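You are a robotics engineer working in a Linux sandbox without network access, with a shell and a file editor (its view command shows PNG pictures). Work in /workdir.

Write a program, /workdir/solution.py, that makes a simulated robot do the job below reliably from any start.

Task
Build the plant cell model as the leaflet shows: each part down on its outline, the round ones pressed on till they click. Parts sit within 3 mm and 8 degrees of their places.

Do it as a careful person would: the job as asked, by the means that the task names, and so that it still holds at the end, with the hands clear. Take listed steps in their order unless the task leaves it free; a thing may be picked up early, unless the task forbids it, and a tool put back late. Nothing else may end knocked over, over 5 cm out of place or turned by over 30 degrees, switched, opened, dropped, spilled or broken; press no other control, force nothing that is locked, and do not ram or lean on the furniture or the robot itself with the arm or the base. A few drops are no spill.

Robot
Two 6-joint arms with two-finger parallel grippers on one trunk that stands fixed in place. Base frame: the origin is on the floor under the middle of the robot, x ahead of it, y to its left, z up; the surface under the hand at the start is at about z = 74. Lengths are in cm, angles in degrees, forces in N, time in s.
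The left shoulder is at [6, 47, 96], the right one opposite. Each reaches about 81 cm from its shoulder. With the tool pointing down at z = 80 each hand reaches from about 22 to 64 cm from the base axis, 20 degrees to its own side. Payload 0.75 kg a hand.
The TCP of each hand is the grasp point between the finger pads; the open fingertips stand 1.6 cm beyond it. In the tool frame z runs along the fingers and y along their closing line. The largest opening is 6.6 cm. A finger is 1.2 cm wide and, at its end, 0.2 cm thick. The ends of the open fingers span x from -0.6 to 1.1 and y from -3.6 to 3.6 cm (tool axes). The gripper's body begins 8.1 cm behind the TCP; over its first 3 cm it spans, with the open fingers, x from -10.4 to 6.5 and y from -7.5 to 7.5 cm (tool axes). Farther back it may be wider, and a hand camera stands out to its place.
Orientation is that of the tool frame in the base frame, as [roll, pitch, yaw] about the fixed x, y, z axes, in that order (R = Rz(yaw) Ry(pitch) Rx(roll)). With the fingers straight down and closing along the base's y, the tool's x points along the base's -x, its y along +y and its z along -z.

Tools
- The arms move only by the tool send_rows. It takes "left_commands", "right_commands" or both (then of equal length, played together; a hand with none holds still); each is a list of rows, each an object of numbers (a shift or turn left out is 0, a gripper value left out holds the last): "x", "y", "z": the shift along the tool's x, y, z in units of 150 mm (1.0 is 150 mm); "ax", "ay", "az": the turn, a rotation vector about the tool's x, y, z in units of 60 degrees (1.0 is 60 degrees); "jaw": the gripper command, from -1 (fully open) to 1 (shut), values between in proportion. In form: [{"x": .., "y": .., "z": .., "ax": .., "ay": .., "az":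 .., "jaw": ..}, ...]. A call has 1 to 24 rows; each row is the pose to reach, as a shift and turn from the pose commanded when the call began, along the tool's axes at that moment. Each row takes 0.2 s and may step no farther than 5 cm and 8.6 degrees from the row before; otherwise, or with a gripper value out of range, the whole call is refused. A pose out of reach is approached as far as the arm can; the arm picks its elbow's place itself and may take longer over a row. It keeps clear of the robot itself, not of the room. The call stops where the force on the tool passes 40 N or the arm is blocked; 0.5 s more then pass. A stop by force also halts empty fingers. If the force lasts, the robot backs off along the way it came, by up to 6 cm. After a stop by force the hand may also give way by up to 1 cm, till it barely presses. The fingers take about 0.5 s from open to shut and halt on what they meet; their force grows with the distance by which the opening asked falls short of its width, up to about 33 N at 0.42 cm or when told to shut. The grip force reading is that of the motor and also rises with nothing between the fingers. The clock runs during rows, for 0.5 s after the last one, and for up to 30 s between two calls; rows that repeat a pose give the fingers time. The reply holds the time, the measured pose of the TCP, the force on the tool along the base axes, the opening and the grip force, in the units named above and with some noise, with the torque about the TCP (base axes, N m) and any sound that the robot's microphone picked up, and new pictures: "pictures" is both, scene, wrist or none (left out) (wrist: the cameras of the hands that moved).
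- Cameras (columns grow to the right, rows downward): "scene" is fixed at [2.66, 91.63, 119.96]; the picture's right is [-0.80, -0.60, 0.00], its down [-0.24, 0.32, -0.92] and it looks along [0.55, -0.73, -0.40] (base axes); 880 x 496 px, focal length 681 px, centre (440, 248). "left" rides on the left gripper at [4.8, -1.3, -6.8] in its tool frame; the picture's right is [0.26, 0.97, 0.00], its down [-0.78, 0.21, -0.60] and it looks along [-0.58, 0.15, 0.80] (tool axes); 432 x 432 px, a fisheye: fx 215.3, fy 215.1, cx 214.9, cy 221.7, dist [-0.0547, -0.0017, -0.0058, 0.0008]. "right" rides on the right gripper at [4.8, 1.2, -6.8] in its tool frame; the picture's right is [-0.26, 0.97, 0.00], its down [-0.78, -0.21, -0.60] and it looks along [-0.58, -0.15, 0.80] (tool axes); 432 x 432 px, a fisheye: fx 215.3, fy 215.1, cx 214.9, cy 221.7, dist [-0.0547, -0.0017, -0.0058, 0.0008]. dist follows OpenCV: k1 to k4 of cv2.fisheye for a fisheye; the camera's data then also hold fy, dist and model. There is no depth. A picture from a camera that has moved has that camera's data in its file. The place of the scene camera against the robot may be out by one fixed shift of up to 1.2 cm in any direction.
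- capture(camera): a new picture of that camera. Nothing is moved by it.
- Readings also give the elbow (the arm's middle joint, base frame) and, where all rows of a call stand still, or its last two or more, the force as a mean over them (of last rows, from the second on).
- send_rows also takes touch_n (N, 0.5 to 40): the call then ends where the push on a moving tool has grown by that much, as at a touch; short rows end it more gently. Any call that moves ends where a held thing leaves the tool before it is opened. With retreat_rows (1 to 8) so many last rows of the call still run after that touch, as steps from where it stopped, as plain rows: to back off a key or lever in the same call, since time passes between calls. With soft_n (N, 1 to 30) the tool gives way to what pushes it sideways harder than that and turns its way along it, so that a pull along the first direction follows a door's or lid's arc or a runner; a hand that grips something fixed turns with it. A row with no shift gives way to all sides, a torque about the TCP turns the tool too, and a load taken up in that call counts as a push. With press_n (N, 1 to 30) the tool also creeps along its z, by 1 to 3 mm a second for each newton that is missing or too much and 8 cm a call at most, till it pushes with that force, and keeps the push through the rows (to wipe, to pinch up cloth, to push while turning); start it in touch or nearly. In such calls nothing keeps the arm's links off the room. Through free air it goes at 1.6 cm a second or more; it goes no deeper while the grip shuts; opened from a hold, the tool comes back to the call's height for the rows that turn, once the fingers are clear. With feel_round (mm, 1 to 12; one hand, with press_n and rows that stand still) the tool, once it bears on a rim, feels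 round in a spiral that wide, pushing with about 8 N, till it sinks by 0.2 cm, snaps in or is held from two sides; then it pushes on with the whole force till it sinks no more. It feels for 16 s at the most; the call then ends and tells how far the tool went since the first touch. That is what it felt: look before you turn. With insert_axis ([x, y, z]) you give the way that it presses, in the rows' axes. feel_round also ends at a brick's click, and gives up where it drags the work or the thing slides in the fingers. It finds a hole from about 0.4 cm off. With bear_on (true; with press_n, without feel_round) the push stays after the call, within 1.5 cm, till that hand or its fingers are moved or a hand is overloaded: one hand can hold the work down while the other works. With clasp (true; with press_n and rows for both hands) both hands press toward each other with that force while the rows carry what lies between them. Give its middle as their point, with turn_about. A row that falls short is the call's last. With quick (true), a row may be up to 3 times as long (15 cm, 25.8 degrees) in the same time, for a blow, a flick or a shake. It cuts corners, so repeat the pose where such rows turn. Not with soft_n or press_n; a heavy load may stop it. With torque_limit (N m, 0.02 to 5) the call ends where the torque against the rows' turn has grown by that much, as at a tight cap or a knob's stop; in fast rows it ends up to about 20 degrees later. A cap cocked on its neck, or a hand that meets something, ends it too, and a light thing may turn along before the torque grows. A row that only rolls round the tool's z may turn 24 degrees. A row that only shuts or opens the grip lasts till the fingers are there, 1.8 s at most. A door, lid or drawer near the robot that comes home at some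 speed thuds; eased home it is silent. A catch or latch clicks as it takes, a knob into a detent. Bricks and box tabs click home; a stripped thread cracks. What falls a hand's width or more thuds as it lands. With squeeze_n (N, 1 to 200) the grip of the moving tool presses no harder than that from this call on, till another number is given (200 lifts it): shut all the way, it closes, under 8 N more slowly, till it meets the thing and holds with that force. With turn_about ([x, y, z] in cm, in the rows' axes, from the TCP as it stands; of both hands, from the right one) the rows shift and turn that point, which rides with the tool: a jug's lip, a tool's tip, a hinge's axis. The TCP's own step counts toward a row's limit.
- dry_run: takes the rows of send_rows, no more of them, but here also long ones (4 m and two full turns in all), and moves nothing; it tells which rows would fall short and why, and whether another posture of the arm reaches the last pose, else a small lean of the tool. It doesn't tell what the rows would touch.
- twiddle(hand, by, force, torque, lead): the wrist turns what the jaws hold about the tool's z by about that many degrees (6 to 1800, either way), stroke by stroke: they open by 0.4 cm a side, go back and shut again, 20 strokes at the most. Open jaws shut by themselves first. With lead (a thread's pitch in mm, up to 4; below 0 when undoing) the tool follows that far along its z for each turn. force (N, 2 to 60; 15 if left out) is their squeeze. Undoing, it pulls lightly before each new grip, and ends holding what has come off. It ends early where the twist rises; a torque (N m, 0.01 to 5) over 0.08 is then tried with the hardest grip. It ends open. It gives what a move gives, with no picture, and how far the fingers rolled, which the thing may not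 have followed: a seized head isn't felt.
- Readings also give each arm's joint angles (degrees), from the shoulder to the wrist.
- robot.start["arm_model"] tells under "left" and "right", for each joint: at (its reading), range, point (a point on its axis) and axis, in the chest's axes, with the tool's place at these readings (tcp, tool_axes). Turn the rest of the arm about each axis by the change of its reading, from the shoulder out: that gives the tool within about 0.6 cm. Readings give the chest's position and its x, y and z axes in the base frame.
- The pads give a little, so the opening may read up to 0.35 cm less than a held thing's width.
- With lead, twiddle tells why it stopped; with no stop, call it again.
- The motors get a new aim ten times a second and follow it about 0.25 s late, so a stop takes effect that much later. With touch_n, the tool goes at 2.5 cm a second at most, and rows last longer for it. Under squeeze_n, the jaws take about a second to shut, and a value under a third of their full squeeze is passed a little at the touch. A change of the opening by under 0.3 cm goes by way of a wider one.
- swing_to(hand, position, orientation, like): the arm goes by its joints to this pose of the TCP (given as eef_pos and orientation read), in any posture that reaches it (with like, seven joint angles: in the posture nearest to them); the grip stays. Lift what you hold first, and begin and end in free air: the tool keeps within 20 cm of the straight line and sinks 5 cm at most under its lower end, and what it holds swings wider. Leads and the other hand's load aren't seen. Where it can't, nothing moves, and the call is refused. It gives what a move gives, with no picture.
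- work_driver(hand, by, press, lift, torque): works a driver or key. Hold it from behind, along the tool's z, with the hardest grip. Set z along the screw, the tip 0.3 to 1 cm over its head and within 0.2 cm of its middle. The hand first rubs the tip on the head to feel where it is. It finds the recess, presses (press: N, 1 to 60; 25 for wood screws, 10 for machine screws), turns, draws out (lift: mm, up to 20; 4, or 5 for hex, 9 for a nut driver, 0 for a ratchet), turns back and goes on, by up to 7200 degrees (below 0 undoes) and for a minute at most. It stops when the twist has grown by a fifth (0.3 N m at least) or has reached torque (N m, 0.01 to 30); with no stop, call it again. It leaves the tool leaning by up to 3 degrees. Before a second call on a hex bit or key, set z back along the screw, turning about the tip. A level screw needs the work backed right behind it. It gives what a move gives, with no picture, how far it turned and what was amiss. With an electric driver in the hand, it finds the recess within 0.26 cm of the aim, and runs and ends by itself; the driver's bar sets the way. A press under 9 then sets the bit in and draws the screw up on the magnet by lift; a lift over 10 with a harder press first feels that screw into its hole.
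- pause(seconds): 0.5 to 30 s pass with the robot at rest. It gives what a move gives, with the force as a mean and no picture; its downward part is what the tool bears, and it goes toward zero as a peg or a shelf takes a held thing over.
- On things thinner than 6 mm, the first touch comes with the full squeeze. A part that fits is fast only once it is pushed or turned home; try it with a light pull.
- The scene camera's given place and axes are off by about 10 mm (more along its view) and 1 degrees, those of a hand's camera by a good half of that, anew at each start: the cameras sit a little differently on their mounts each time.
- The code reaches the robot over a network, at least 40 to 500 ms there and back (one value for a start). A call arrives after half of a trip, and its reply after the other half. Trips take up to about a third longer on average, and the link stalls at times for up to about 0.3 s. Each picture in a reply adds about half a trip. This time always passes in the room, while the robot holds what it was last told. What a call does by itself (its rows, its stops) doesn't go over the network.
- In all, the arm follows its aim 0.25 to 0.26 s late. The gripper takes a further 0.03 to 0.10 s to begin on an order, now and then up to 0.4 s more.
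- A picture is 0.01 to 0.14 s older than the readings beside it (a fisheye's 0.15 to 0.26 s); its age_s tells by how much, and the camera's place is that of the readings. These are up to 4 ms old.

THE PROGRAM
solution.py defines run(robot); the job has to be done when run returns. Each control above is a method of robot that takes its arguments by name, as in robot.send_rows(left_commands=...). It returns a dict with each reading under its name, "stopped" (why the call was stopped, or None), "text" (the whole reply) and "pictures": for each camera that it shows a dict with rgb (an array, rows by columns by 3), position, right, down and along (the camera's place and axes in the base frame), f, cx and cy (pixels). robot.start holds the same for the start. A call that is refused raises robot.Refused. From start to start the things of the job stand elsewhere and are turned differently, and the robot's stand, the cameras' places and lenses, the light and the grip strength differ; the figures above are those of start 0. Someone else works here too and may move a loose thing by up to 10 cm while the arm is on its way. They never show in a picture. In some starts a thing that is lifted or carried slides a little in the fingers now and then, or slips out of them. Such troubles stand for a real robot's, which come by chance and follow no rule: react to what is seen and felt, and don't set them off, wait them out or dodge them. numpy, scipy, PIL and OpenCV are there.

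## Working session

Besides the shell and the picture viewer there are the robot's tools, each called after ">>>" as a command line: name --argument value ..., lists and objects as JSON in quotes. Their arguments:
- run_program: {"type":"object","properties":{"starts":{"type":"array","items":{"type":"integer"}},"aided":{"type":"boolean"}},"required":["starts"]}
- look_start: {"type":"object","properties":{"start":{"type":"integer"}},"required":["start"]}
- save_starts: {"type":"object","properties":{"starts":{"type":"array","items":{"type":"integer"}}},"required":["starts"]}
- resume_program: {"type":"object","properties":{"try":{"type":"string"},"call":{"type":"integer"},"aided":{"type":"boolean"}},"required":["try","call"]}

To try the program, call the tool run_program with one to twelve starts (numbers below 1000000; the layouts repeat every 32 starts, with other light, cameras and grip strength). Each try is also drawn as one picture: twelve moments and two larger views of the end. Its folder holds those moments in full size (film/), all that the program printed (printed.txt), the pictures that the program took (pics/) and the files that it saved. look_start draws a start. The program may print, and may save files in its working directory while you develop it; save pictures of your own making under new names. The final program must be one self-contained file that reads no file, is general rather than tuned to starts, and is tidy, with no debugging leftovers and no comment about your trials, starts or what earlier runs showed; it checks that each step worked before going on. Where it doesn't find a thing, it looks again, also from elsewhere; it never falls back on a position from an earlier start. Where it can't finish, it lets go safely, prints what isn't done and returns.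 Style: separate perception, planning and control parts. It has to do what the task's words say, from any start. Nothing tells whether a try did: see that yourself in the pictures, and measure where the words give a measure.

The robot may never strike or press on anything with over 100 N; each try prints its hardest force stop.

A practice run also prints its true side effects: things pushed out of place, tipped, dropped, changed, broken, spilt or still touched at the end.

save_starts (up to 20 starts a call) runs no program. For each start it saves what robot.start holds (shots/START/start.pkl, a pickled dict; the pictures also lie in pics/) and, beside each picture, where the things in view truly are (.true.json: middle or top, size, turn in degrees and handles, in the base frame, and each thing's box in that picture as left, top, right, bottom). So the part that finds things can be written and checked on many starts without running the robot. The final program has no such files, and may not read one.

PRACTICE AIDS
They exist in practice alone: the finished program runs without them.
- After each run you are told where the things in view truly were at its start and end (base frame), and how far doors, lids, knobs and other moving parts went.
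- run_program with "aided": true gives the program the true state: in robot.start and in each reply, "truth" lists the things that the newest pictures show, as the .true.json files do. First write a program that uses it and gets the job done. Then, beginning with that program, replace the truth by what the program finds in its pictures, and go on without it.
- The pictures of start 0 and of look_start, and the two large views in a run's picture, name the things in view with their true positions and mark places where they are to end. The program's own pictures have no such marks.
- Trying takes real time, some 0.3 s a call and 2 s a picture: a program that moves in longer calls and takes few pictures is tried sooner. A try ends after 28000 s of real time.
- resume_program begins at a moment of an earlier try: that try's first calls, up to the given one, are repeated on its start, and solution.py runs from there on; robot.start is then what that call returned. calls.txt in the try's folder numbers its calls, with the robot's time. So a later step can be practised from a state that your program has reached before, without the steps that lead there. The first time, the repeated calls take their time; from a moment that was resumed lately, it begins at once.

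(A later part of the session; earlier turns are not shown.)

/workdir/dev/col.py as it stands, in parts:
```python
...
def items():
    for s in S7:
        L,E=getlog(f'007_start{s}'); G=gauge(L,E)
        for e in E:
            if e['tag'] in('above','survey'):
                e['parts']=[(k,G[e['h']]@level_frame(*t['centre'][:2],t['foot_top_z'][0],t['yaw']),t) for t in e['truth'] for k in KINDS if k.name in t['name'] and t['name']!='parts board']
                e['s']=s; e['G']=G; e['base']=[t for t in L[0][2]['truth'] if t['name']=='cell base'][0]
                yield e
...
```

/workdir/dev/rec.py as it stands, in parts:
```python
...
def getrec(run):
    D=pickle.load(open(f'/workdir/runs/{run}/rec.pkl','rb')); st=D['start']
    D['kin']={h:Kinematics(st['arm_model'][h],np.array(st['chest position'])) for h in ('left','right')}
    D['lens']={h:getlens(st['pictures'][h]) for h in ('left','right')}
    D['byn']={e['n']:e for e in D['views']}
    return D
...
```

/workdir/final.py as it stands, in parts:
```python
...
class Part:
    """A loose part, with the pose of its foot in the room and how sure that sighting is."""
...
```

>>> run_program --starts '[22,23,24,25,26,27,28,29,30,31]'

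```text
start 22: the program ran to its end; ended at 876 s after 492 calls; force stops 0; side effects: none; picture: runs/028_start22/film.png
truly, at the start (base frame, cm): cell base middle [56.0, -2.0, 75.3], turned -90.0 degrees; blue vacuole middle [62.0, -36.5, 75.9], turned -5.0 degrees; green chloroplast middle [46.8, -46.9, 74.9], turned -145.0 degrees; green chloroplast middle [34.6, 5.2, 74.9], turned -140.0 degrees; green chloroplast middle [53.9, -48.7, 74.9], turned -26.0 degrees; orange mitochondrion middle [72.5, 38.4, 74.9], turned 8.0 degrees; orange mitochondrion middle [53.0, -38.4, 75.5], turned 149.0 degrees; orange mitochondrion middle [59.4, 35.3, 75.5], turned 35.0 degrees; pink golgi body middle [58.3, -29.5, 75.5], turned 130.0 degrees; teal reticulum middle [63.0, 21.4, 75.5], turned -143.0 degrees; yellow reticulum middle [48.0, 28.9, 75.5], turned -81.0 degrees; purple nucleus middle [53.6, 20.1, 76.0], turned 173.0 degrees; red vesicle middle [48.9, 39.4, 74.9], turned 149.0 degrees; red vesicle middle [61.2, -19.6, 74.9], turned 93.0 degrees; white starch grain middle [39.6, -34.5, 75.0], turned 133.0 degrees; black nucleolus middle [35.3, 27.2, 74.8], turned 163.0 degrees
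truly, at the end (base frame, cm): cell base middle [36.4, -2.3, 75.3], turned -91.0 degrees; blue vacuole middle [36.4, -5.5, 77.3], turned 89.0 degrees; green chloroplast middle [42.9, -10.2, 76.9], turned -106.0 degrees; green chloroplast middle [36.3, -13.6, 76.9], turned 179.0 degrees; green chloroplast middle [43.9, 1.8, 76.9], turned 97.0 degrees; orange mitochondrion middle [42.7, -4.2, 76.9], turned -71.0 degrees; orange mitochondrion middle [29.5, -9.4, 76.9], turned -103.0 degrees; orange mitochondrion middle [43.7, 7.6, 76.9], turned -61.0 degrees; pink golgi body middle [29.8, -3.0, 76.9], turned 100.0 degrees; teal reticulum middle [32.9, 6.6, 76.9], turned -99.0 degrees; yellow reticulum middle [28.8, 4.4, 76.9], turned -91.0 degrees; purple nucleus middle [38.3, 6.3, 77.5], turned 147.0 degrees; red vesicle middle [32.2, 1.2, 76.9], turned -105.0 degrees; red vesicle middle [30.8, -13.2, 76.9], turned -74.0 degrees; white starch grain middle [40.0, 1.3, 77.0], turned 72.0 degrees; black nucleolus middle [38.3, 6.3, 79.1], turned 96.0 degrees

start 23: the program ran to its end; ended at 913 s after 481 calls; force stops 0; side effects: none; picture: runs/028_start23/film.png
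truly, at the start (base frame, cm): cell base middle [56.0, 7.8, 75.3], turned -91.0 degrees; blue vacuole middle [62.0, -26.5, 75.9], turned -5.0 degrees; green chloroplast middle [35.4, -16.3, 74.9], turned -101.0 degrees; green chloroplast middle [36.8, 9.4, 74.9], turned -114.0 degrees; green chloroplast middle [56.2, -16.0, 75.5], turned 174.0 degrees; orange mitochondrion middle [64.1, 34.5, 75.5], turned 105.0 degrees; orange mitochondrion middle [39.0, -34.0, 74.9], turned 130.0 degrees; orange mitochondrion middle [52.4, 43.2, 75.5], turned 72.0 degrees; pink golgi body middle [33.4, -24.4, 74.9], turned -109.0 degrees; teal reticulum middle [38.2, 26.2, 74.9], turned -49.0 degrees; yellow reticulum middle [34.4, 38.2, 74.9], turned -48.0 degrees; purple nucleus middle [43.5, 53.9, 75.4], turned -45.0 degrees; red vesicle middle [60.2, 43.3, 75.5], turned 156.0 degrees; red vesicle middle [43.3, -17.1, 74.9], turned 70.0 degrees; white starch grain middle [65.6, -33.3, 75.0], turned -10.0 degrees; black nucleolus middle [43.0, 45.2, 74.8], turned -8.0 degrees
truly, at the end (base frame, cm): cell base middle [37.5, 8.0, 75.3], turned -90.0 degrees; blue vacuole middle [37.6, 4.9, 77.3], turned 90.0 degrees; green chloroplast middle [37.5, -3.2, 76.9], turned 180.0 degrees; green chloroplast middle [45.1, 12.2, 76.9], turned -83.0 degrees; green chloroplast middle [44.1, 0.2, 76.9], turned -105.0 degrees; orange mitochondrion middle [43.9, 6.2, 76.9], turned 109.0 degrees; orange mitochondrion middle [30.7, 0.9, 76.9], turned 78.0 degrees; orange mitochondrion middle [44.8, 18.0, 76.9], turned -60.0 degrees; pink golgi body middle [31.0, 7.3, 76.9], turned -79.0 degrees; teal reticulum middle [34.0, 16.8, 76.9], turned 82.0 degrees; yellow reticulum middle [29.9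, 14.7, 76.9], turned -90.0 degrees; purple nucleus middle [39.4, 16.6, 77.5], turned -29.0 degrees; red vesicle middle [33.3, 11.5, 76.9], turned -100.0 degrees; red vesicle middle [31.9, -2.9, 76.9], turned -158.0 degrees; white starch grain middle [41.2, 11.6, 77.0], turned -133.0 degrees; black nucleolus middle [39.4, 16.6, 79.1], turned -159.0 degrees

start 24: the program ran to its end; ended at 1031 s after 647 calls; force stops 0; side effects: none; picture: runs/028_start24/film.png
truly, at the start (base frame, cm): cell base middle [52.9, -5.9, 75.3], turned -86.0 degrees; blue vacuole middle [59.7, -34.5, 75.9], turned -69.0 degrees; green chloroplast middle [43.3, -27.1, 75.5], turned 153.0 degrees; green chloroplast middle [42.7, 30.7, 75.5], turned 158.0 degrees; green chloroplast middle [35.5, -13.1, 74.9], turned 142.0 degrees; orange mitochondrion middle [31.1, 1.4, 74.9], turned 135.0 degrees; orange mitochondrion middle [24.7, -38.6, 74.9], turned -81.0 degrees; orange mitochondrion middle [42.6, 18.4, 75.5], turned -114.0 degrees; pink golgi body middle [34.8, -47.8, 74.9], turned -75.0 degrees; teal reticulum middle [55.7, 23.6, 75.5], turned 23.0 degrees; yellow reticulum middle [29.0, 15.2, 74.9], turned -22.0 degrees; purple nucleus middle [73.9, 23.5, 75.4], turned -54.0 degrees; red vesicle middle [62.4, 13.3, 75.5], turned 163.0 degrees; red vesicle middle [49.8, -43.9, 75.5], turned -165.0 degrees; white starch grain middle [31.9, -30.1, 75.0], turned -141.0 degrees; black nucleolus middle [36.3, 12.7, 74.8], turned -89.0 degrees
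truly, at the end (base frame, cm): cell base middle [38.3, -6.2, 75.3], turned -86.0 degrees; blue vacuole middle [38.6, -9.4, 77.3], turned -86.0 degrees; green chloroplast middle [45.4, -13.5, 76.9], turned -101.0 degrees; green chloroplast middle [45.5, -1.5, 76.9], turned -78.0 degrees; green chloroplast middle [39.0, -17.5, 76.9], turned 4.0 degrees; orange mitochondrion middle [44.8, -7.6, 76.9], turned -66.0 degrees; orange mitochondrion middle [32.0, -13.8, 76.9], turned -98.0 degrees; orange mitochondrion middle [44.8, 4.2, 76.9], turned 124.0 degrees; pink golgi body middle [31.8, -7.4, 76.9], turned 104.0 degrees; teal reticulum middle [34.1, 2.3, 76.9], turned -94.0 degrees; yellow reticulum middle [30.2, -0.1, 76.9], turned -86.0 degrees; purple nucleus middle [39.5, 2.5, 77.5], turned -170.0 degrees; red vesicle middle [33.9, -3.1, 76.9], turned -34.0 degrees; red vesicle middle [33.5, -17.5, 76.9], turned 124.0 degrees; white starch grain middle [41.6, -2.4, 77.0], turned 132.0 degrees; black nucleolus middle [39.5, 2.5, 79.1], turned -18.0 degrees

start 25: the program ran to its end; ended at 935 s after 500 calls; force stops 0; side effects: none; picture: runs/028_start25/film.png
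truly, at the start (base frame, cm): cell base middle [51.0, 3.0, 75.3], turned -90.0 degrees; blue vacuole middle [57.0, -31.5, 75.9], turned -5.0 degrees; green chloroplast middle [38.1, -21.7, 74.9], turned -116.0 degrees; green chloroplast middle [53.3, 34.7, 75.5], turned -81.0 degrees; green chloroplast middle [53.1, -18.9, 75.5], turned -170.0 degrees; orange mitochondrion middle [36.1, 15.4, 74.9], turned 104.0 degrees; orange mitochondrion middle [39.2, -41.6, 74.9], turned -117.0 degrees; orange mitochondrion middle [42.5, 20.6, 74.9], turned -2.0 degrees; pink golgi body middle [63.7, -42.0, 74.9], turned -68.0 degrees; teal reticulum middle [56.8, 25.0, 75.5], turned 135.0 degrees; yellow reticulum middle [66.4, 35.5, 74.9], turned -84.0 degrees; purple nucleus middle [36.4, 33.7, 75.4], turned -73.0 degrees; red vesicle middle [65.6, 15.8, 74.9], turned 31.0 degrees; red vesicle middle [49.6, -31.1, 75.5], turned -174.0 degrees; white starch grain middle [44.6, -31.8, 75.6], turned 120.0 degrees; black nucleolus middle [31.2, 17.4, 74.8], turned 35.0 degrees
truly, at the end (base frame, cm): cell base middle [36.7, 3.6, 75.3], turned -89.0 degrees; blue vacuole middle [36.8, 0.4, 77.3], turned 91.0 degrees; green chloroplast middle [36.9, -7.7, 76.9], turned -179.0 degrees; green chloroplast middle [44.1, 7.9, 76.9], turned 99.0 degrees; green chloroplast middle [43.4, -4.1, 76.9], turned -104.0 degrees; orange mitochondrion middle [43.1, 1.9, 76.9], turned 111.0 degrees; orange mitochondrion middle [30.0, -3.7, 76.9], turned -101.0 degrees; orange mitochondrion middle [43.7, 13.7, 76.9], turned 121.0 degrees; pink golgi body middle [30.1, 2.7, 76.9], turned 101.0 degrees; teal reticulum middle [33.0, 12.3, 76.9], turned 83.0 degrees; yellow reticulum middle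 [28.9, 10.1, 76.9], turned -89.0 degrees; purple nucleus middle [38.3, 12.2, 77.5], turned 144.0 degrees; red vesicle middle [32.4, 6.9, 76.9], turned -110.0 degrees; red vesicle middle [31.3, -7.5, 76.9], turned -9.0 degrees; white starch grain middle [40.2, 7.3, 77.0], turned -110.0 degrees; black nucleolus middle [38.3, 12.2, 79.1], turned -82.0 degrees

start 26: the program ran to its end; ended at 1194 s after 624 calls; force stops 0; side effects: none; picture: runs/028_start26/film.png
truly, at the start (base frame, cm): cell base middle [51.8, 4.4, 75.3], turned -87.0 degrees; blue vacuole middle [57.5, -27.7, 75.9], turned -113.0 degrees; green chloroplast middle [48.7, -28.9, 75.5], turned -88.0 degrees; green chloroplast middle [51.3, 30.2, 75.5], turned 171.0 degrees; green chloroplast middle [46.2, -42.5, 74.9], turned -85.0 degrees; orange mitochondrion middle [34.1, 7.2, 74.9], turned 123.0 degrees; orange mitochondrion middle [30.3, -37.0, 74.9], turned -89.0 degrees; orange mitochondrion middle [73.5, 30.9, 74.9], turned 78.0 degrees; pink golgi body middle [34.3, -15.2, 74.9], turned 136.0 degrees; teal reticulum middle [58.9, 45.4, 74.9], turned 0.0 degrees; yellow reticulum middle [51.4, 37.3, 75.5], turned 76.0 degrees; purple nucleus middle [58.4, 31.2, 76.0], turned -6.0 degrees; red vesicle middle [37.2, 35.7, 74.8], turned -103.0 degrees; red vesicle middle [69.0, -39.8, 74.9], turned 127.0 degrees; white starch grain middle [50.4, -17.1, 75.6], turned 19.0 degrees; black nucleolus middle [39.1, 44.4, 74.8], turned 118.0 degrees
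truly, at the end (base frame, cm): cell base middle [37.5, 5.1, 75.3], turned -86.0 degrees; blue vacuole middle [57.5, -27.7, 75.9], turned -113.0 degrees; green chloroplast middle [48.7, -28.9, 75.5], turned -88.0 degrees; green chloroplast middle [51.5, 30.2, 75.5], turned 171.0 degrees; green chloroplast middle [46.2, -42.5, 74.9], turned -85.0 degrees; orange mitochondrion middle [36.0, 26.1, 74.9], turned 135.0 degrees; orange mitochondrion middle [30.3, -37.0, 74.9], turned -89.0 degrees; orange mitochondrion middle [73.5, 30.9, 74.9], turned 78.0 degrees; pink golgi body middle [34.3, -15.2, 74.9], turned 136.0 degrees; yellow reticulum middle [51.6, 37.3, 75.5], turned 76.0 degrees; purple nucleus middle [58.6, 31.2, 76.0], turned -6.0 degrees; red vesicle middle [31.9, 23.8, 74.8], turned 132.0 degrees; red vesicle middle [69.0, -39.8, 74.9], turned 127.0 degrees; white starch grain middle [40.8, 8.9, 77.0], turned 143.0 degrees; black nucleolus middle [39.1, 44.4, 74.8], turned 118.0 degrees; yellow face cloth middle [29.1, -67.0, 75.5]
Stopped, because the grip on the vesicle didn't hold.
Not in place: vesicle, vesicle, yellow reticulum, teal reticulum, golgi body, mitochondrion, mitochondrion, mitochondrion, chloroplast, chloroplast, chloroplast, nucleus, nucleolus, vacuole

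start 27: the program ran to its end; ended at 1097 s after 576 calls; force stops 0; side effects: none; picture: runs/028_start27/film.png
truly, at the start (base frame, cm): cell base middle [51.0, 3.0, 75.3], turned -90.0 degrees; blue vacuole middle [51.5, -41.0, 75.3], turned 0.0 degrees; green chloroplast middle [32.6, 5.5, 74.9], turned 143.0 degrees; green chloroplast middle [43.1, 29.9, 75.5], turned 77.0 degrees; green chloroplast middle [61.9, -33.5, 75.5], turned -112.0 degrees; orange mitochondrion middle [30.0, 27.5, 74.9], turned -140.0 degrees; orange mitochondrion middle [46.9, -31.3, 75.5], turned 93.0 degrees; orange mitochondrion middle [34.7, 20.2, 74.9], turned -62.0 degrees; pink golgi body middle [31.4, -10.9, 74.9], turned 67.0 degrees; teal reticulum middle [45.1, 37.4, 75.5], turned 125.0 degrees; yellow reticulum middle [29.6, 37.9, 74.9], turned 101.0 degrees; purple nucleus middle [52.9, 32.8, 76.0], turned 175.0 degrees; red vesicle middle [74.1, 41.9, 74.9], turned 46.0 degrees; red vesicle middle [34.8, -31.2, 74.9], turned 168.0 degrees; white starch grain middle [50.9, -14.8, 75.0], turned 13.0 degrees; black nucleolus middle [71.9, 32.7, 74.8], turned -119.0 degrees
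truly, at the end (base frame, cm): cell base middle [37.4, 3.1, 75.3], turned -90.0 degrees; blue vacuole middle [37.5, 0.0, 77.3], turned 90.0 degrees; green chloroplast middle [37.5, -8.2, 76.9], turned 180.0 degrees; green chloroplast middle [44.9, 7.3, 76.9], turned 98.0 degrees; green chloroplast middle [44.1, -4.6, 76.9], turned -105.0 degrees; orange mitochondrion middle [44.6, 13.2, 76.9], turned 120.0 degrees; orange mitochondrion middle [30.7, -4.1, 76.9], turned 79.0 degrees; orange mitochondrion middle [43.9, 1.4, 76.9], turned 110.0 degrees; pink golgi body middle [30.8, 2.3, 76.9], turned 101.0 degrees; teal reticulum middle [33.8, 11.9, 76.9], turned 82.0 degrees; yellow reticulum middle [29.7, 9.7, 76.9], turned 91.0 degrees; purple nucleus middle [39.2, 11.7, 77.5], turned -172.0 degrees; red vesicle middle [33.2, 6.5, 76.9], turned 91.0 degrees; red vesicle middle [31.9, -7.9, 76.9], turned -32.0 degrees; white starch grain middle [41.0, 6.8, 77.0], turned 57.0 degrees; black nucleolus middle [39.2, 11.7, 79.1], turned -58.0 degrees

start 28: the program ran to its end; ended at 786 s after 479 calls; force stops 0; side effects: none; picture: runs/028_start28/film.png
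truly, at the start (base frame, cm): cell base middle [51.0, -7.0, 75.3], turned -90.0 degrees; blue vacuole middle [50.6, -39.5, 75.9], turned -154.0 degrees; green chloroplast middle [46.7, -49.1, 74.9], turned 152.0 degrees; green chloroplast middle [52.7, 24.8, 75.5], turned 96.0 degrees; green chloroplast middle [59.5, -32.0, 75.5], turned 5.0 degrees; orange mitochondrion middle [30.5, 1.6, 74.9], turned 57.0 degrees; orange mitochondrion middle [33.2, -27.2, 74.9], turned -141.0 degrees; orange mitochondrion middle [75.7, 27.7, 74.9], turned 77.0 degrees; pink golgi body middle [51.8, -31.5, 75.5], turned 10.0 degrees; teal reticulum middle [59.3, 24.2, 75.5], turned -161.0 degrees; yellow reticulum middle [51.2, 17.4, 75.5], turned -139.0 degrees; purple nucleus middle [59.8, 15.7, 76.0], turned 95.0 degrees; red vesicle middle [37.7, 32.9, 74.9], turned -135.0 degrees; red vesicle middle [55.9, -50.7, 74.9], turned 77.0 degrees; white starch grain middle [54.0, -24.8, 75.0], turned -164.0 degrees; black nucleolus middle [41.7, 36.9, 74.8], turned 106.0 degrees
truly, at the end (base frame, cm): cell base middle [37.2, -7.2, 75.3], turned -91.0 degrees; blue vacuole middle [37.2, -10.4, 77.3], turned -91.0 degrees; green chloroplast middle [43.7, -15.1, 76.9], turned -105.0 degrees; green chloroplast middle [44.7, -3.1, 76.9], turned 97.0 degrees; green chloroplast middle [37.1, -18.5, 76.9], turned 0.0 degrees; orange mitochondrion middle [30.3, -14.3, 76.9], turned 78.0 degrees; orange mitochondrion middle [43.6, -9.1, 76.9], turned -70.0 degrees; orange mitochondrion middle [44.5, 2.7, 76.9], turned -60.0 degrees; pink golgi body middle [30.5, -8.0, 76.9], turned 100.0 degrees; teal reticulum middle [33.7, 1.6, 76.9], turned 81.0 degrees; yellow reticulum middle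 [29.6, -0.6, 76.9], turned 90.0 degrees; purple nucleus middle [39.1, 1.4, 77.5], turned 140.0 degrees; red vesicle middle [33.0, -3.8, 76.9], turned -60.0 degrees; red vesicle middle [31.6, -18.2, 76.9], turned -147.0 degrees; white starch grain middle [40.8, -3.6, 77.0], turned -90.0 degrees; black nucleolus middle [39.1, 1.4, 79.1], turned -150.0 degrees

start 29: the program ran to its end; ended at 1324 s after 699 calls; force stops 1, the hardest at 40 N; side effects: none; picture: runs/028_start29/film.png
truly, at the start (base frame, cm): cell base middle [45.8, -3.2, 75.3], turned 178.0 degrees; blue vacuole middle [57.5, -21.7, 75.3], turned 173.0 degrees; green chloroplast middle [32.6, -30.2, 74.9], turned -98.0 degrees; green chloroplast middle [32.4, 20.7, 74.9], turned -102.0 degrees; green chloroplast middle [49.1, -32.0, 75.5], turned 98.0 degrees; orange mitochondrion middle [43.4, 29.6, 75.5], turned 75.0 degrees; orange mitochondrion middle [44.5, -29.1, 75.5], turned -117.0 degrees; orange mitochondrion middle [62.1, 34.2, 74.9], turned -4.0 degrees; pink golgi body middle [40.2, -20.6, 74.9], turned -145.0 degrees; teal reticulum middle [55.0, 34.8, 74.9], turned -177.0 degrees; yellow reticulum middle [49.7, 21.6, 75.5], turned -61.0 degrees; purple nucleus middle [59.5, 15.6, 76.0], turned -114.0 degrees; red vesicle middle [39.9, 34.3, 74.9], turned -59.0 degrees; red vesicle middle [50.5, -52.0, 74.9], turned -6.0 degrees; white starch grain middle [46.6, -23.8, 75.0], turned -98.0 degrees; black nucleolus middle [69.6, 20.1, 74.8], turned 105.0 degrees
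truly, at the end (base frame, cm): cell base middle [40.1, -3.1, 75.3], turned 177.0 degrees; blue vacuole middle [36.9, -2.8, 77.3], turned 177.0 degrees; green chloroplast middle [32.0, -9.2, 76.9], turned 162.0 degrees; green chloroplast middle [28.8, -2.5, 76.9], turned -93.0 degrees; green chloroplast middle [43.9, -10.8, 76.9], turned 5.0 degrees; orange mitochondrion middle [33.3, 4.1, 76.9], turned -15.0 degrees; orange mitochondrion middle [38.0, -9.3, 76.9], turned -163.0 degrees; orange mitochondrion middle [49.7, -10.8, 76.9], turned 27.0 degrees; pink golgi body middle [39.6, 3.7, 76.9], turned 7.0 degrees; teal reticulum middle [49.1, 0.0, 76.9], turned 169.0 degrees; yellow reticulum middle [47.1, 4.3, 76.9], turned -3.0 degrees; purple nucleus middle [48.6, -5.3, 77.5], turned -71.0 degrees; red vesicle middle [43.8, 0.9, 76.9], turned -33.0 degrees; red vesicle middle [29.4, 3.0, 76.9], turned -55.0 degrees; white starch grain middle [43.5, -6.9, 77.0], turned 4.0 degrees; black nucleolus middle [48.6, -5.3, 79.1], turned 92.0 degrees

start 30: the program ran to its end; ended at 948 s after 470 calls; force stops 0; side effects: none; picture: runs/028_start30/film.png
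truly, at the start (base frame, cm): cell base middle [51.0, 3.0, 75.3], turned -90.0 degrees; blue vacuole middle [34.1, -18.9, 75.3], turned 103.0 degrees; green chloroplast middle [26.4, -29.9, 74.9], turned -68.0 degrees; green chloroplast middle [74.6, 32.2, 74.9], turned 29.0 degrees; green chloroplast middle [32.8, 5.8, 74.9], turned -44.0 degrees; orange mitochondrion middle [34.0, 21.3, 74.9], turned -80.0 degrees; orange mitochondrion middle [64.3, -40.3, 74.9], turned 46.0 degrees; orange mitochondrion middle [54.8, 36.3, 75.5], turned 0.0 degrees; pink golgi body middle [42.7, -25.6, 75.5], turned -88.0 degrees; teal reticulum middle [61.3, 38.7, 75.5], turned 127.0 degrees; yellow reticulum middle [31.6, 28.3, 74.9], turned 89.0 degrees; purple nucleus middle [43.0, 27.2, 76.0], turned -149.0 degrees; red vesicle middle [57.2, 20.8, 74.9], turned 31.0 degrees; red vesicle middle [46.4, -19.4, 75.5], turned -155.0 degrees; white starch grain middle [45.9, -40.5, 75.0], turned 78.0 degrees; black nucleolus middle [49.0, 44.9, 74.8], turned -1.0 degrees
truly, at the end (base frame, cm): cell base middle [37.1, 3.2, 75.3], turned -89.0 degrees; blue vacuole middle [37.3, 0.0, 77.3], turned 91.0 degrees; green chloroplast middle [43.9, -4.5, 76.9], turned -103.0 degrees; green chloroplast middle [44.6, 7.5, 76.9], turned -81.0 degrees; green chloroplast middle [37.4, -8.1, 76.9], turned 1.0 degrees; orange mitochondrion middle [44.2, 13.3, 76.9], turned 121.0 degrees; orange mitochondrion middle [30.5, -4.2, 76.9], turned 79.0 degrees; orange mitochondrion middle [43.6, 1.5, 76.9], turned -69.0 degrees; pink golgi body middle [30.7, 2.3, 76.9], turned -79.0 degrees; teal reticulum middle [33.4, 11.9, 76.9], turned 83.0 degrees; yellow reticulum middle [29.3, 9.6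, 76.9], turned 91.0 degrees; purple nucleus middle [38.8, 11.8, 77.5], turned 176.0 degrees; red vesicle middle [32.9, 6.5, 76.9], turned 91.0 degrees; red vesicle middle [31.9, -7.9, 76.9], turned -34.0 degrees; white starch grain middle [40.7, 6.9, 77.0], turned -137.0 degrees; black nucleolus middle [38.8, 11.8, 79.1], turned 46.0 degrees

start 31: the program ran to its end; ended at 884 s after 539 calls; force stops 0; side effects: none; picture: runs/028_start31/film.png
truly, at the start (base frame, cm): cell base middle [52.0, 4.5, 75.3], turned -88.0 degrees; blue vacuole middle [60.5, -39.9, 75.3], turned 168.0 degrees; green chloroplast middle [44.2, -33.1, 75.5], turned 21.0 degrees; green chloroplast middle [74.3, 38.0, 74.9], turned 7.0 degrees; green chloroplast middle [58.0, -24.1, 75.5], turned -90.0 degrees; orange mitochondrion middle [33.7, -2.5, 74.9], turned 134.0 degrees; orange mitochondrion middle [50.8, -42.0, 74.9], turned -176.0 degrees; orange mitochondrion middle [44.3, 30.9, 75.5], turned -168.0 degrees; pink golgi body middle [34.7, -38.4, 74.9], turned 10.0 degrees; teal reticulum middle [31.9, 41.0, 74.9], turned -11.0 degrees; yellow reticulum middle [71.0, 30.4, 74.9], turned -54.0 degrees; purple nucleus middle [51.9, 37.3, 76.0], turned 144.0 degrees; red vesicle middle [31.0, 23.7, 74.9], turned -91.0 degrees; red vesicle middle [60.8, -33.5, 75.5], turned 31.0 degrees; white starch grain middle [59.1, -14.4, 75.0], turned 76.0 degrees; black nucleolus middle [37.0, 6.9, 74.8], turned -92.0 degrees
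truly, at the end (base frame, cm): cell base middle [37.2, 4.9, 75.3], turned -88.0 degrees; blue vacuole middle [37.5, 1.7, 77.3], turned -88.0 degrees; green chloroplast middle [37.7, -6.4, 76.9], turned 3.0 degrees; green chloroplast middle [44.6, 9.4, 76.9], turned 100.0 degrees; green chloroplast middle [44.2, -2.6, 76.9], turned -103.0 degrees; orange mitochondrion middle [43.7, 3.4, 76.9], turned 113.0 degrees; orange mitochondrion middle [30.8, -2.6, 76.9], turned -100.0 degrees; orange mitochondrion middle [44.1, 15.2, 76.9], turned 122.0 degrees; pink golgi body middle [30.6, 3.8, 76.9], turned -77.0 degrees; teal reticulum middle [33.3, 13.5, 76.9], turned -96.0 degrees; yellow reticulum middle [29.3, 11.1, 76.9], turned 93.0 degrees; purple nucleus middle [38.7, 13.6, 77.5], turned 74.0 degrees; red vesicle middle [32.9, 8.1, 76.9], turned 135.0 degrees; red vesicle middle [32.2, -6.3, 76.9], turned -116.0 degrees; white starch grain middle [40.7, 8.6, 77.0], turned 78.0 degrees; black nucleolus middle [38.7, 13.6, 79.1], turned 50.0 degrees
```

```bash
cd /workdir; python3 dev/chk.py <<'E'
22: 36.4 -2.3 -91|36.4 -5.5 77.3 89,42.9 -10.2 76.9 -106,36.3 -13.6 76.9 179,43.9 1.8 76.9 97,42.7 -4.2 76.9 -71,29.5 -9.4 76.9 -103,43.7 7.6 76.9 -61,29.8 -3.0 76.9 100,32.9 6.6 76.9 -99,28.8 4.4 76.9 -91,38.3 6.3 77.5 147,32.2 1.2 76.9 -105,30.8 -13.2 76.9 -74,40.0 1.3 77.0 72,38.3 6.3 79.1 96
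23: 37.5 8.0 -90|37.6 4.9 77.3 90,37.5 -3.2 76.9 180,45.1 12.2 76.9 -83,44.1 0.2 76.9 -105,43.9 6.2 76.9 109,30.7 0.9 76.9 78,44.8 18.0 76.9 -60,31.0 7.3 76.9 -79,34.0 16.8 76.9 82,29.9 14.7 76.9 -90,39.4 16.6 77.5 -29,33.3 11.5 76.9 -100,31.9 -2.9 76.9 -158,41.2 11.6 77.0 -133,39.4 16.6 79.1 -159
24: 38.3 -6.2 -86|38.6 -9.4 77.3 -86,45.4 -13.5 76.9 -101,45.5 -1.5 76.9 -78,39.0 -17.5 76.9 4,44.8 -7.6 76.9 -66,32.0 -13.8 76.9 -98,44.8 4.2 76.9 124,31.8 -7.4 76.9 104,34.1 2.3 76.9 -94,30.2 -0.1 76.9 -86,39.5 2.5 77.5 -170,33.9 -3.1 76.9 -34,33.5 -17.5 76.9 124,41.6 -2.4 77.0 132,39.5 2.5 79.1 -18
25: 36.7 3.6 -89|36.8 0.4 77.3 91,36.9 -7.7 76.9 -179,44.1 7.9 76.9 99,43.4 -4.1 76.9 -104,43.1 1.9 76.9 111,30.0 -3.7 76.9 -101,43.7 13.7 76.9 121,30.1 2.7 76.9 101,33.0 12.3 76.9 83,28.9 10.1 76.9 -89,38.3 12.2 77.5 144,32.4 6.9 76.9 -110,31.3 -7.5 76.9 -9,40.2 7.3 77.0 -110,38.3 12.2 79.1 -82
27: 37.4 3.1 -90|37.5 0.0 77.3 90,37.5 -8.2 76.9 180,44.9 7.3 76.9 98,44.1 -4.6 76.9 -105,44.6 13.2 76.9 120,30.7 -4.1 76.9 79,43.9 1.4 76.9 110,30.8 2.3 76.9 101,33.8 11.9 76.9 82,29.7 9.7 76.9 91,39.2 11.7 77.5 -172,33.2 6.5 76.9 91,31.9 -7.9 76.9 -32,41.0 6.8 77.0 57,39.2 11.7 79.1 -58
28: 37.2 -7.2 -91|37.2 -10.4 77.3 -91,43.7 -15.1 76.9 -105,44.7 -3.1 76.9 97,37.1 -18.5 76.9 0,30.3 -14.3 76.9 78,43.6 -9.1 76.9 -70,44.5 2.7 76.9 -60,30.5 -8.0 76.9 100,33.7 1.6 76.9 81,29.6 -0.6 76.9 90,39.1 1.4 77.5 140,33.0 -3.8 76.9 -60,31.6 -18.2 76.9 -147,40.8 -3.6 77.0 -90,39.1 1.4 79.1 -150
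29: 40.1 -3.1 177|36.9 -2.8 77.3 177,32.0 -9.2 76.9 162,28.8 -2.5 76.9 -93,43.9 -10.8 76.9 5,33.3 4.1 76.9 -15,38.0 -9.3 76.9 -163,49.7 -10.8 76.9 27,39.6 3.7 76.9 7,49.1 0.0 76.9 169,47.1 4.3 76.9 -3,48.6 -5.3 77.5 -71,43.8 0.9 76.9 -33,29.4 3.0 76.9 -55,43.5 -6.9 77.0 4,48.6 -5.3 79.1 92
30: 37.1 3.2 -89|37.3 0.0 77.3 91,43.9 -4.5 76.9 -103,44.6 7.5 76.9 -81,37.4 -8.1 76.9 1,44.2 13.3 76.9 121,30.5 -4.2 76.9 79,43.6 1.5 76.9 -69,30.7 2.3 76.9 -79,33.4 11.9 76.9 83,29.3 9.6 76.9 91,38.8 11.8 77.5 176,32.9 6.5 76.9 91,31.9 -7.9 76.9 -34,40.7 6.9 77.0 -137,38.8 11.8 79.1 46
31: 37.2 4.9 -88|37.5 1.7 77.3 -88,37.7 -6.4 76.9 3,44.6 9.4 76.9 100,44.2 -2.6 76.9 -103,43.7 3.4 76.9 113,30.8 -2.6 76.9 -100,44.1 15.2 76.9 122,30.6 3.8 76.9 -77,33.3 13.5 76.9 -96,29.3 11.1 76.9 93,38.7 13.6 77.5 74,32.9 8.1 76.9 135,32.2 -6.3 76.9 -116,40.7 8.6 77.0 78,38.7 13.6 79.1 50
E
ls runs/028_start26 runs/028_start26/pics | head -20; ls runs/028_start26/pics | wc -l; head -c 1500 runs/028_start26/calls.txt
```

```text
22 OK  worst 1.0 mm (chl), 1 deg, dz 0 mm
23 OK  worst 1.4 mm (ves), 1 deg, dz 0 mm
24 OK  worst 1.0 mm (ves), 0 deg, dz 0 mm
25 OK  worst 0.9 mm (ves), 0 deg, dz 0 mm
27 OK  worst 1.4 mm (chl), 1 deg, dz 0 mm
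28 OK  worst 1.4 mm (gol), 1 deg, dz 0 mm
29 OK  worst 1.7 mm (gol), 0 deg, dz 0 mm
30 OK  worst 1.9 mm (gol), 1 deg, dz 0 mm
31 OK  worst 1.9 mm (vac), 1 deg, dz 0 mm
runs/028_start26:
calls.txt
film
film.png
pics
printed.txt
solution.py

runs/028_start26/pics:
000_left.json
000_left.png
000_right.json
000_right.png
000_scene.json
000_scene.png
006_right.json
006_right.png
009_right.json
009_right.png
011_right.json
414
1 1.1 s swing_to
2 2.1 s swing_to
3 4.8 s send_rows
4 7.7 s send_rows
5 8.0 s capture
6 13.8 s send_rows
7 14.2 s capture
8 18.5 s send_rows
9 18.7 s capture
10 21.8 s send_rows
11 22.0 s capture
12 27.4 s send_rows
13 27.6 s capture
14 31.0 s send_rows
15 31.2 s capture
16 37.0 s send_rows
17 42.5 s send_rows
18 44.6 s send_rows
19 44.8 s capture
20 49.0 s send_rows
21 49.2 s capture
22 52.8 s send_rows
23 53.0 s capture
24 58.5 s send_rows
25 58.7 s capture
26 63.1 s send_rows
27 63.3 s capture
28 68.2 s send_rows
29 68.4 s capture
30 72.5 s send_rows
31 72.8 s capture
32 77.4 s send_rows
33 77.6 s capture
34 82.1 s send_rows
35 82.3 s capture
36 85.9 s send_rows
37 89.6 s send_rows
38 89.8 s capture
39 94.1 s send_rows
40 94.3 s capture
41 98.7 s send_rows
42 99.0 s capture
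43 103.6 s send_rows
44 103.8 s capture
45 109.8 s send_rows
46 113.9 s send_rows
47 114.1 s capture
48 116.8 s send_rows
49 117.0 s capture
50 119.8 s send_rows
51 120.0 s capture
52 121.7 s send_rows
53 125.6 s send_rows
54 127.7 s send_rows
55 129.1 s send_rows
56 131.0 s send_rows
57 134.9 s send_rows
58 135.2 s capture
59 140.6 s send_rows
60 140.8 s capture
61 142.7 s send_rows
62 144.6 s send_rows
63 145.7 s send_rows
64 150.2 s send_rows
65 151.8 s send_rows
66 152.9 s send_rows
67 155.3 s send_rows
68 155.5 s capture
69 159.9 s send_rows
70 164.6 s send_rows
71 164.8 s capture
72 166.5 s send_rows
73 168.7 s send_rows
74 168.9 s capture
75 171.7 s send_rows
76 171.9 s capture
77 173.5 s send_ro
```

>>> save_starts --starts '[26,58,90,122]'

```text
shots/26: start.pkl, pics/000_scene.true.json, pics/000_right.true.json, pics/000_left.true.json
shots/58: start.pkl, pics/000_scene.true.json, pics/000_right.true.json, pics/000_left.true.json
shots/90: start.pkl, pics/000_scene.true.json, pics/000_right.true.json, pics/000_left.true.json
shots/122: start.pkl, pics/000_scene.true.json, pics/000_right.true.json, pics/000_left.true.json
```

View /workdir/runs/028_start26/film.png

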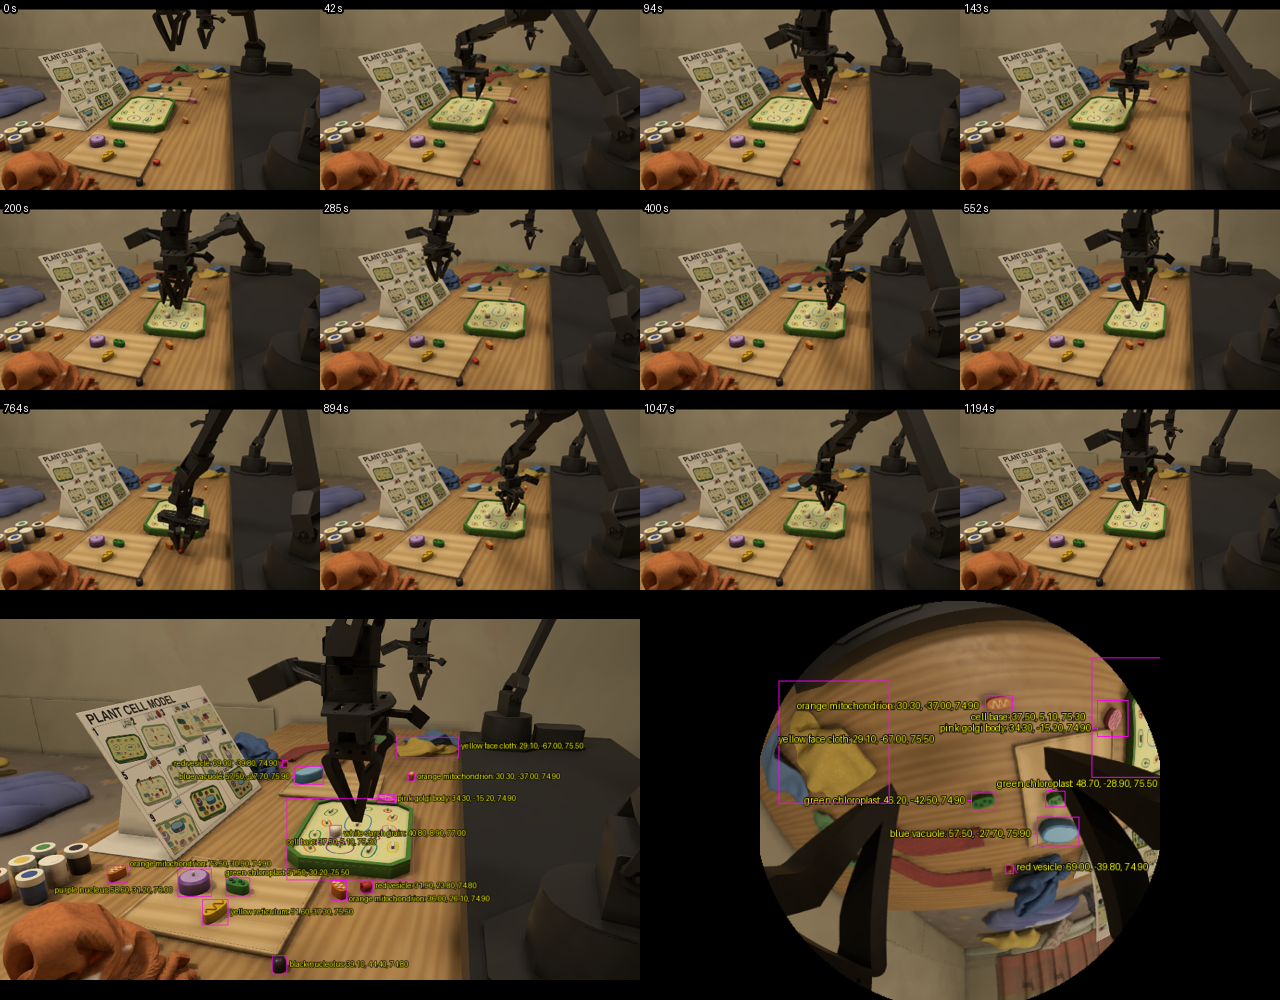

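```bash
cd /workdir && python3 - <<'E'
import json,glob
for s in (26,58,90,122):
    seen=set()
    for f in sorted(glob.glob(f'shots/{s}/pics/*.true.json')):
        T=json.load(open(f)); T=T if isinstance(T,list) else T.get('things',T)
        for t in T:
            if t.get('tilt',0)>2 and (t['name'],tuple(t['centre'])) not in seen:
                seen.add((t['name'],tuple(t['centre']))); print(s,{k:v for k,v in t.items() if k!='box'})
for d in sorted(glob.glob('shots/*')):
    for f in sorted(glob.glob(d+'/pics/*.true.json')):
        T=json.load(open(f)); T=T if isinstance(T,list) else T.get('things',T)
        for t in T:
            if t.get('tilt',0)>5: print(d,f[-20:],t['name'],t['centre'],t['tilt'])
E
ls runs/028_start26/pics/*left.png | sed 's/.*\///;s/_left.png//' | tr '\n' ' '; cat dev/mont.py
```

```text
26 {'name': 'red vesicle', 'centre': [37.2, 35.7, 74.8], 'size': [1.6, 1.6, 1.8], 'yaw': -103.0, 'tilt': 90, 'foot_top_z': [73.8, 75.7]}
58 {'name': 'red vesicle', 'centre': [37.2, 35.7, 74.8], 'size': [1.6, 1.6, 1.8], 'yaw': -103.0, 'tilt': 90, 'foot_top_z': [73.8, 75.7]}
90 {'name': 'red vesicle', 'centre': [37.2, 35.7, 74.8], 'size': [1.6, 1.6, 1.8], 'yaw': -103.0, 'tilt': 90, 'foot_top_z': [73.8, 75.7]}
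122 {'name': 'red vesicle', 'centre': [37.2, 35.7, 74.8], 'size': [1.6, 1.6, 1.8], 'yaw': -103.0, 'tilt': 90, 'foot_top_z': [73.8, 75.7]}
shots/122 s/000_left.true.json red vesicle [37.2, 35.7, 74.8] 90
shots/122 /000_right.true.json red vesicle [37.2, 35.7, 74.8] 90
shots/122 /000_scene.true.json red vesicle [37.2, 35.7, 74.8] 90
shots/26 s/000_left.true.json red vesicle [37.2, 35.7, 74.8] 90
shots/26 /000_right.true.json red vesicle [37.2, 35.7, 74.8] 90
shots/26 /000_scene.true.json red vesicle [37.2, 35.7, 74.8] 90
shots/58 s/000_left.true.json red vesicle [37.2, 35.7, 74.8] 90
shots/58 /000_right.true.json red vesicle [37.2, 35.7, 74.8] 90
shots/58 /000_scene.true.json red vesicle [37.2, 35.7, 74.8] 90
shots/90 s/000_left.true.json red vesicle [37.2, 35.7, 74.8] 90
shots/90 /000_right.true.json red vesicle [37.2, 35.7, 74.8] 90
shots/90 /000_scene.true.json red vesicle [37.2, 35.7, 74.8] 90
000 025 028 030 033 035 038 040 043 045 061 064 066 075 077 087 120 124 128 130 133 135 139 142 144 148 152 155 158 160 165 167 171 174 176 178 192 194 196 198 200 205 209 212 215 219 224 227 231 239 241 247 250 252 258 265 267 272 274 276 278 282 284 287 291 293 298 300 304 307 309 311 324 326 328 331 333 335 340 342 345 349 351 354 358 360 364 366 369 371 374 376 381 383 385 387 400 402 406 408 410 412 415 418 421 424 428 430 432 434 436 438 440 442 445 448 452 457 462 466 469 474 480 483 487 490 493 500 505 510 512 517 523 528 534 536 538 540 553 555 557 559 564 567 570 573 577 581 584 587 590 593 596 598 604 609 615 620 625 630 636 642 649 651 654 656 661 664 666 668 672 674 676 import sys,cv2,numpy as np
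out=sys.argv[1]; cols=int(sys.argv[2]); sc=float(sys.argv[3]); fs=sys.argv[4:]
ims=[]
for f in fs:
    im=cv2.imread(f); im=cv2.resize(im,None,fx=sc,fy=sc,interpolation=cv2.INTER_CUBIC if sc>1 else cv2.INTER_AREA)
    cv2.putText(im,f.split('/')[-1][:-4],(2,12),0,0.45,(255,255,255),1); ims.append(im)
H=max(i.shape[0] for i in ims);W=max(i.shape[1] for i in ims)
ims=[cv2.copyMakeBorder(i,0,H-i.shape[0],0,W-i.shape[1],0) for i in ims]
while len(ims)%cols: ims.append(np.zeros_like(ims[0]))
cv2.imwrite(out,np.vstack([np.hstack(ims[i:i+cols]) for i in range(0,len(ims),cols)]))
```

```bash
cd /workdir && python3 - <<'E'
import cv2,numpy as np
ns=['120','124','128','130','133','135','139','142','144','148','152','155','158','160','165','167','171','174','176','178']
ims=[]
for n in ns:
    im=cv2.imread(f'runs/028_start26/pics/{n}_left.png')[130:290,140:300]; im=cv2.resize(im,None,fx=1.6,fy=1.6,interpolation=cv2.INTER_CUBIC)
    cv2.putText(im,n,(2,12),0,.45,(255,255,255),1); ims.append(im)
cv2.imwrite('v/r.png',np.vstack([np.hstack(ims[i:i+5]) for i in range(0,20,5)]))
E
```

```text
(no output)
```

View /workdir/v/r.png

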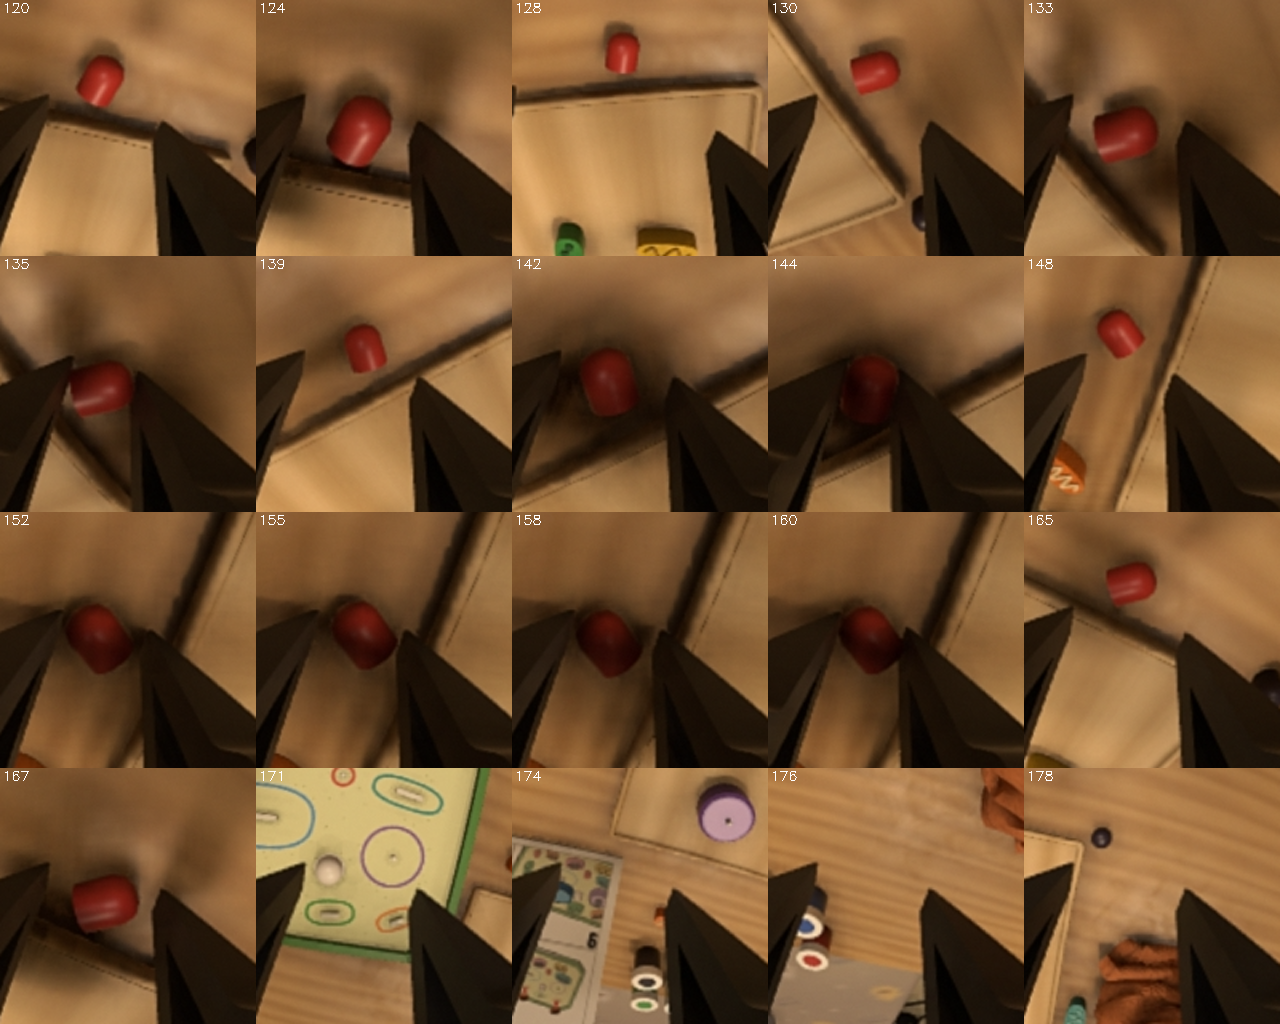

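```bash
cd /workdir
cd dev && python3 - <<'E'
from rec import *
D=getrec('024_start130')
print(D['kin']['left'].limits.tolist())
print([(e['n'],e['by'][0][:6]) for e in D['views'] if 270<e['n']<460])
E
RAW=1 BOX=140,120,300,280 python3 rec.py 024_start130 5 1.6 297 300 337 340 400 403 410 413 418 453
```

```text
[[-175.0, 175.0], [-104.0, 70.0], [2.0, 178.0], [-175.0, 175.0], [-105.0, 126.0], [-175.0, 175.0]]
[(273, 'take'), (276, 'look_a'), (278, 'take'), (281, '_surro'), (285, 'look_a'), (287, 'look_a'), (289, 'take'), (291, '_surro'), (295, 'look_a'), (297, 'take'), (299, '_surro'), (303, '_tour'), (305, '_tour'), (307, '_tour'), (309, '_tour'), (312, '_tour'), (314, '_tour'), (316, '_tour'), (318, '_tour'), (321, 'take'), (323, '_surro'), (327, 'look_a'), (329, 'take'), (331, '_surro'), (335, 'look_a'), (337, 'take'), (339, '_surro'), (343, 'look_a'), (345, 'look_a'), (348, 'look_a'), (351, 'look_a'), (353, 'take'), (356, '_surro'), (360, 'look_a'), (362, 'look_a'), (364, 'take'), (367, '_surro'), (371, '_tour'), (373, '_tour'), (375, '_tour'), (377, '_tour'), (380, '_tour'), (382, '_tour'), (384, '_tour'), (386, '_tour'), (389, 'take'), (392, '_surro'), (396, 'look_a'), (398, 'look_a'), (400, 'take'), (402, 'take'), (404, '_surro'), (408, 'look_a'), (410, 'take'), (412, '_surro'), (416, 'look_a'), (418, 'take'), (420, '_tour'), (422, '_tour'), (424, '_tour'), (426, '_tour'), (429, '_tour'), (431, '_tour'), (433, '_tour'), (435, '_tour'), (439, 'take'), (441, '_surro'), (445, 'look_a'), (447, 'look_a'), (449, 'look_a'), (451, 'look_a'), (453, 'take'), (455, '_surro'), (459, 'look_a')]
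```

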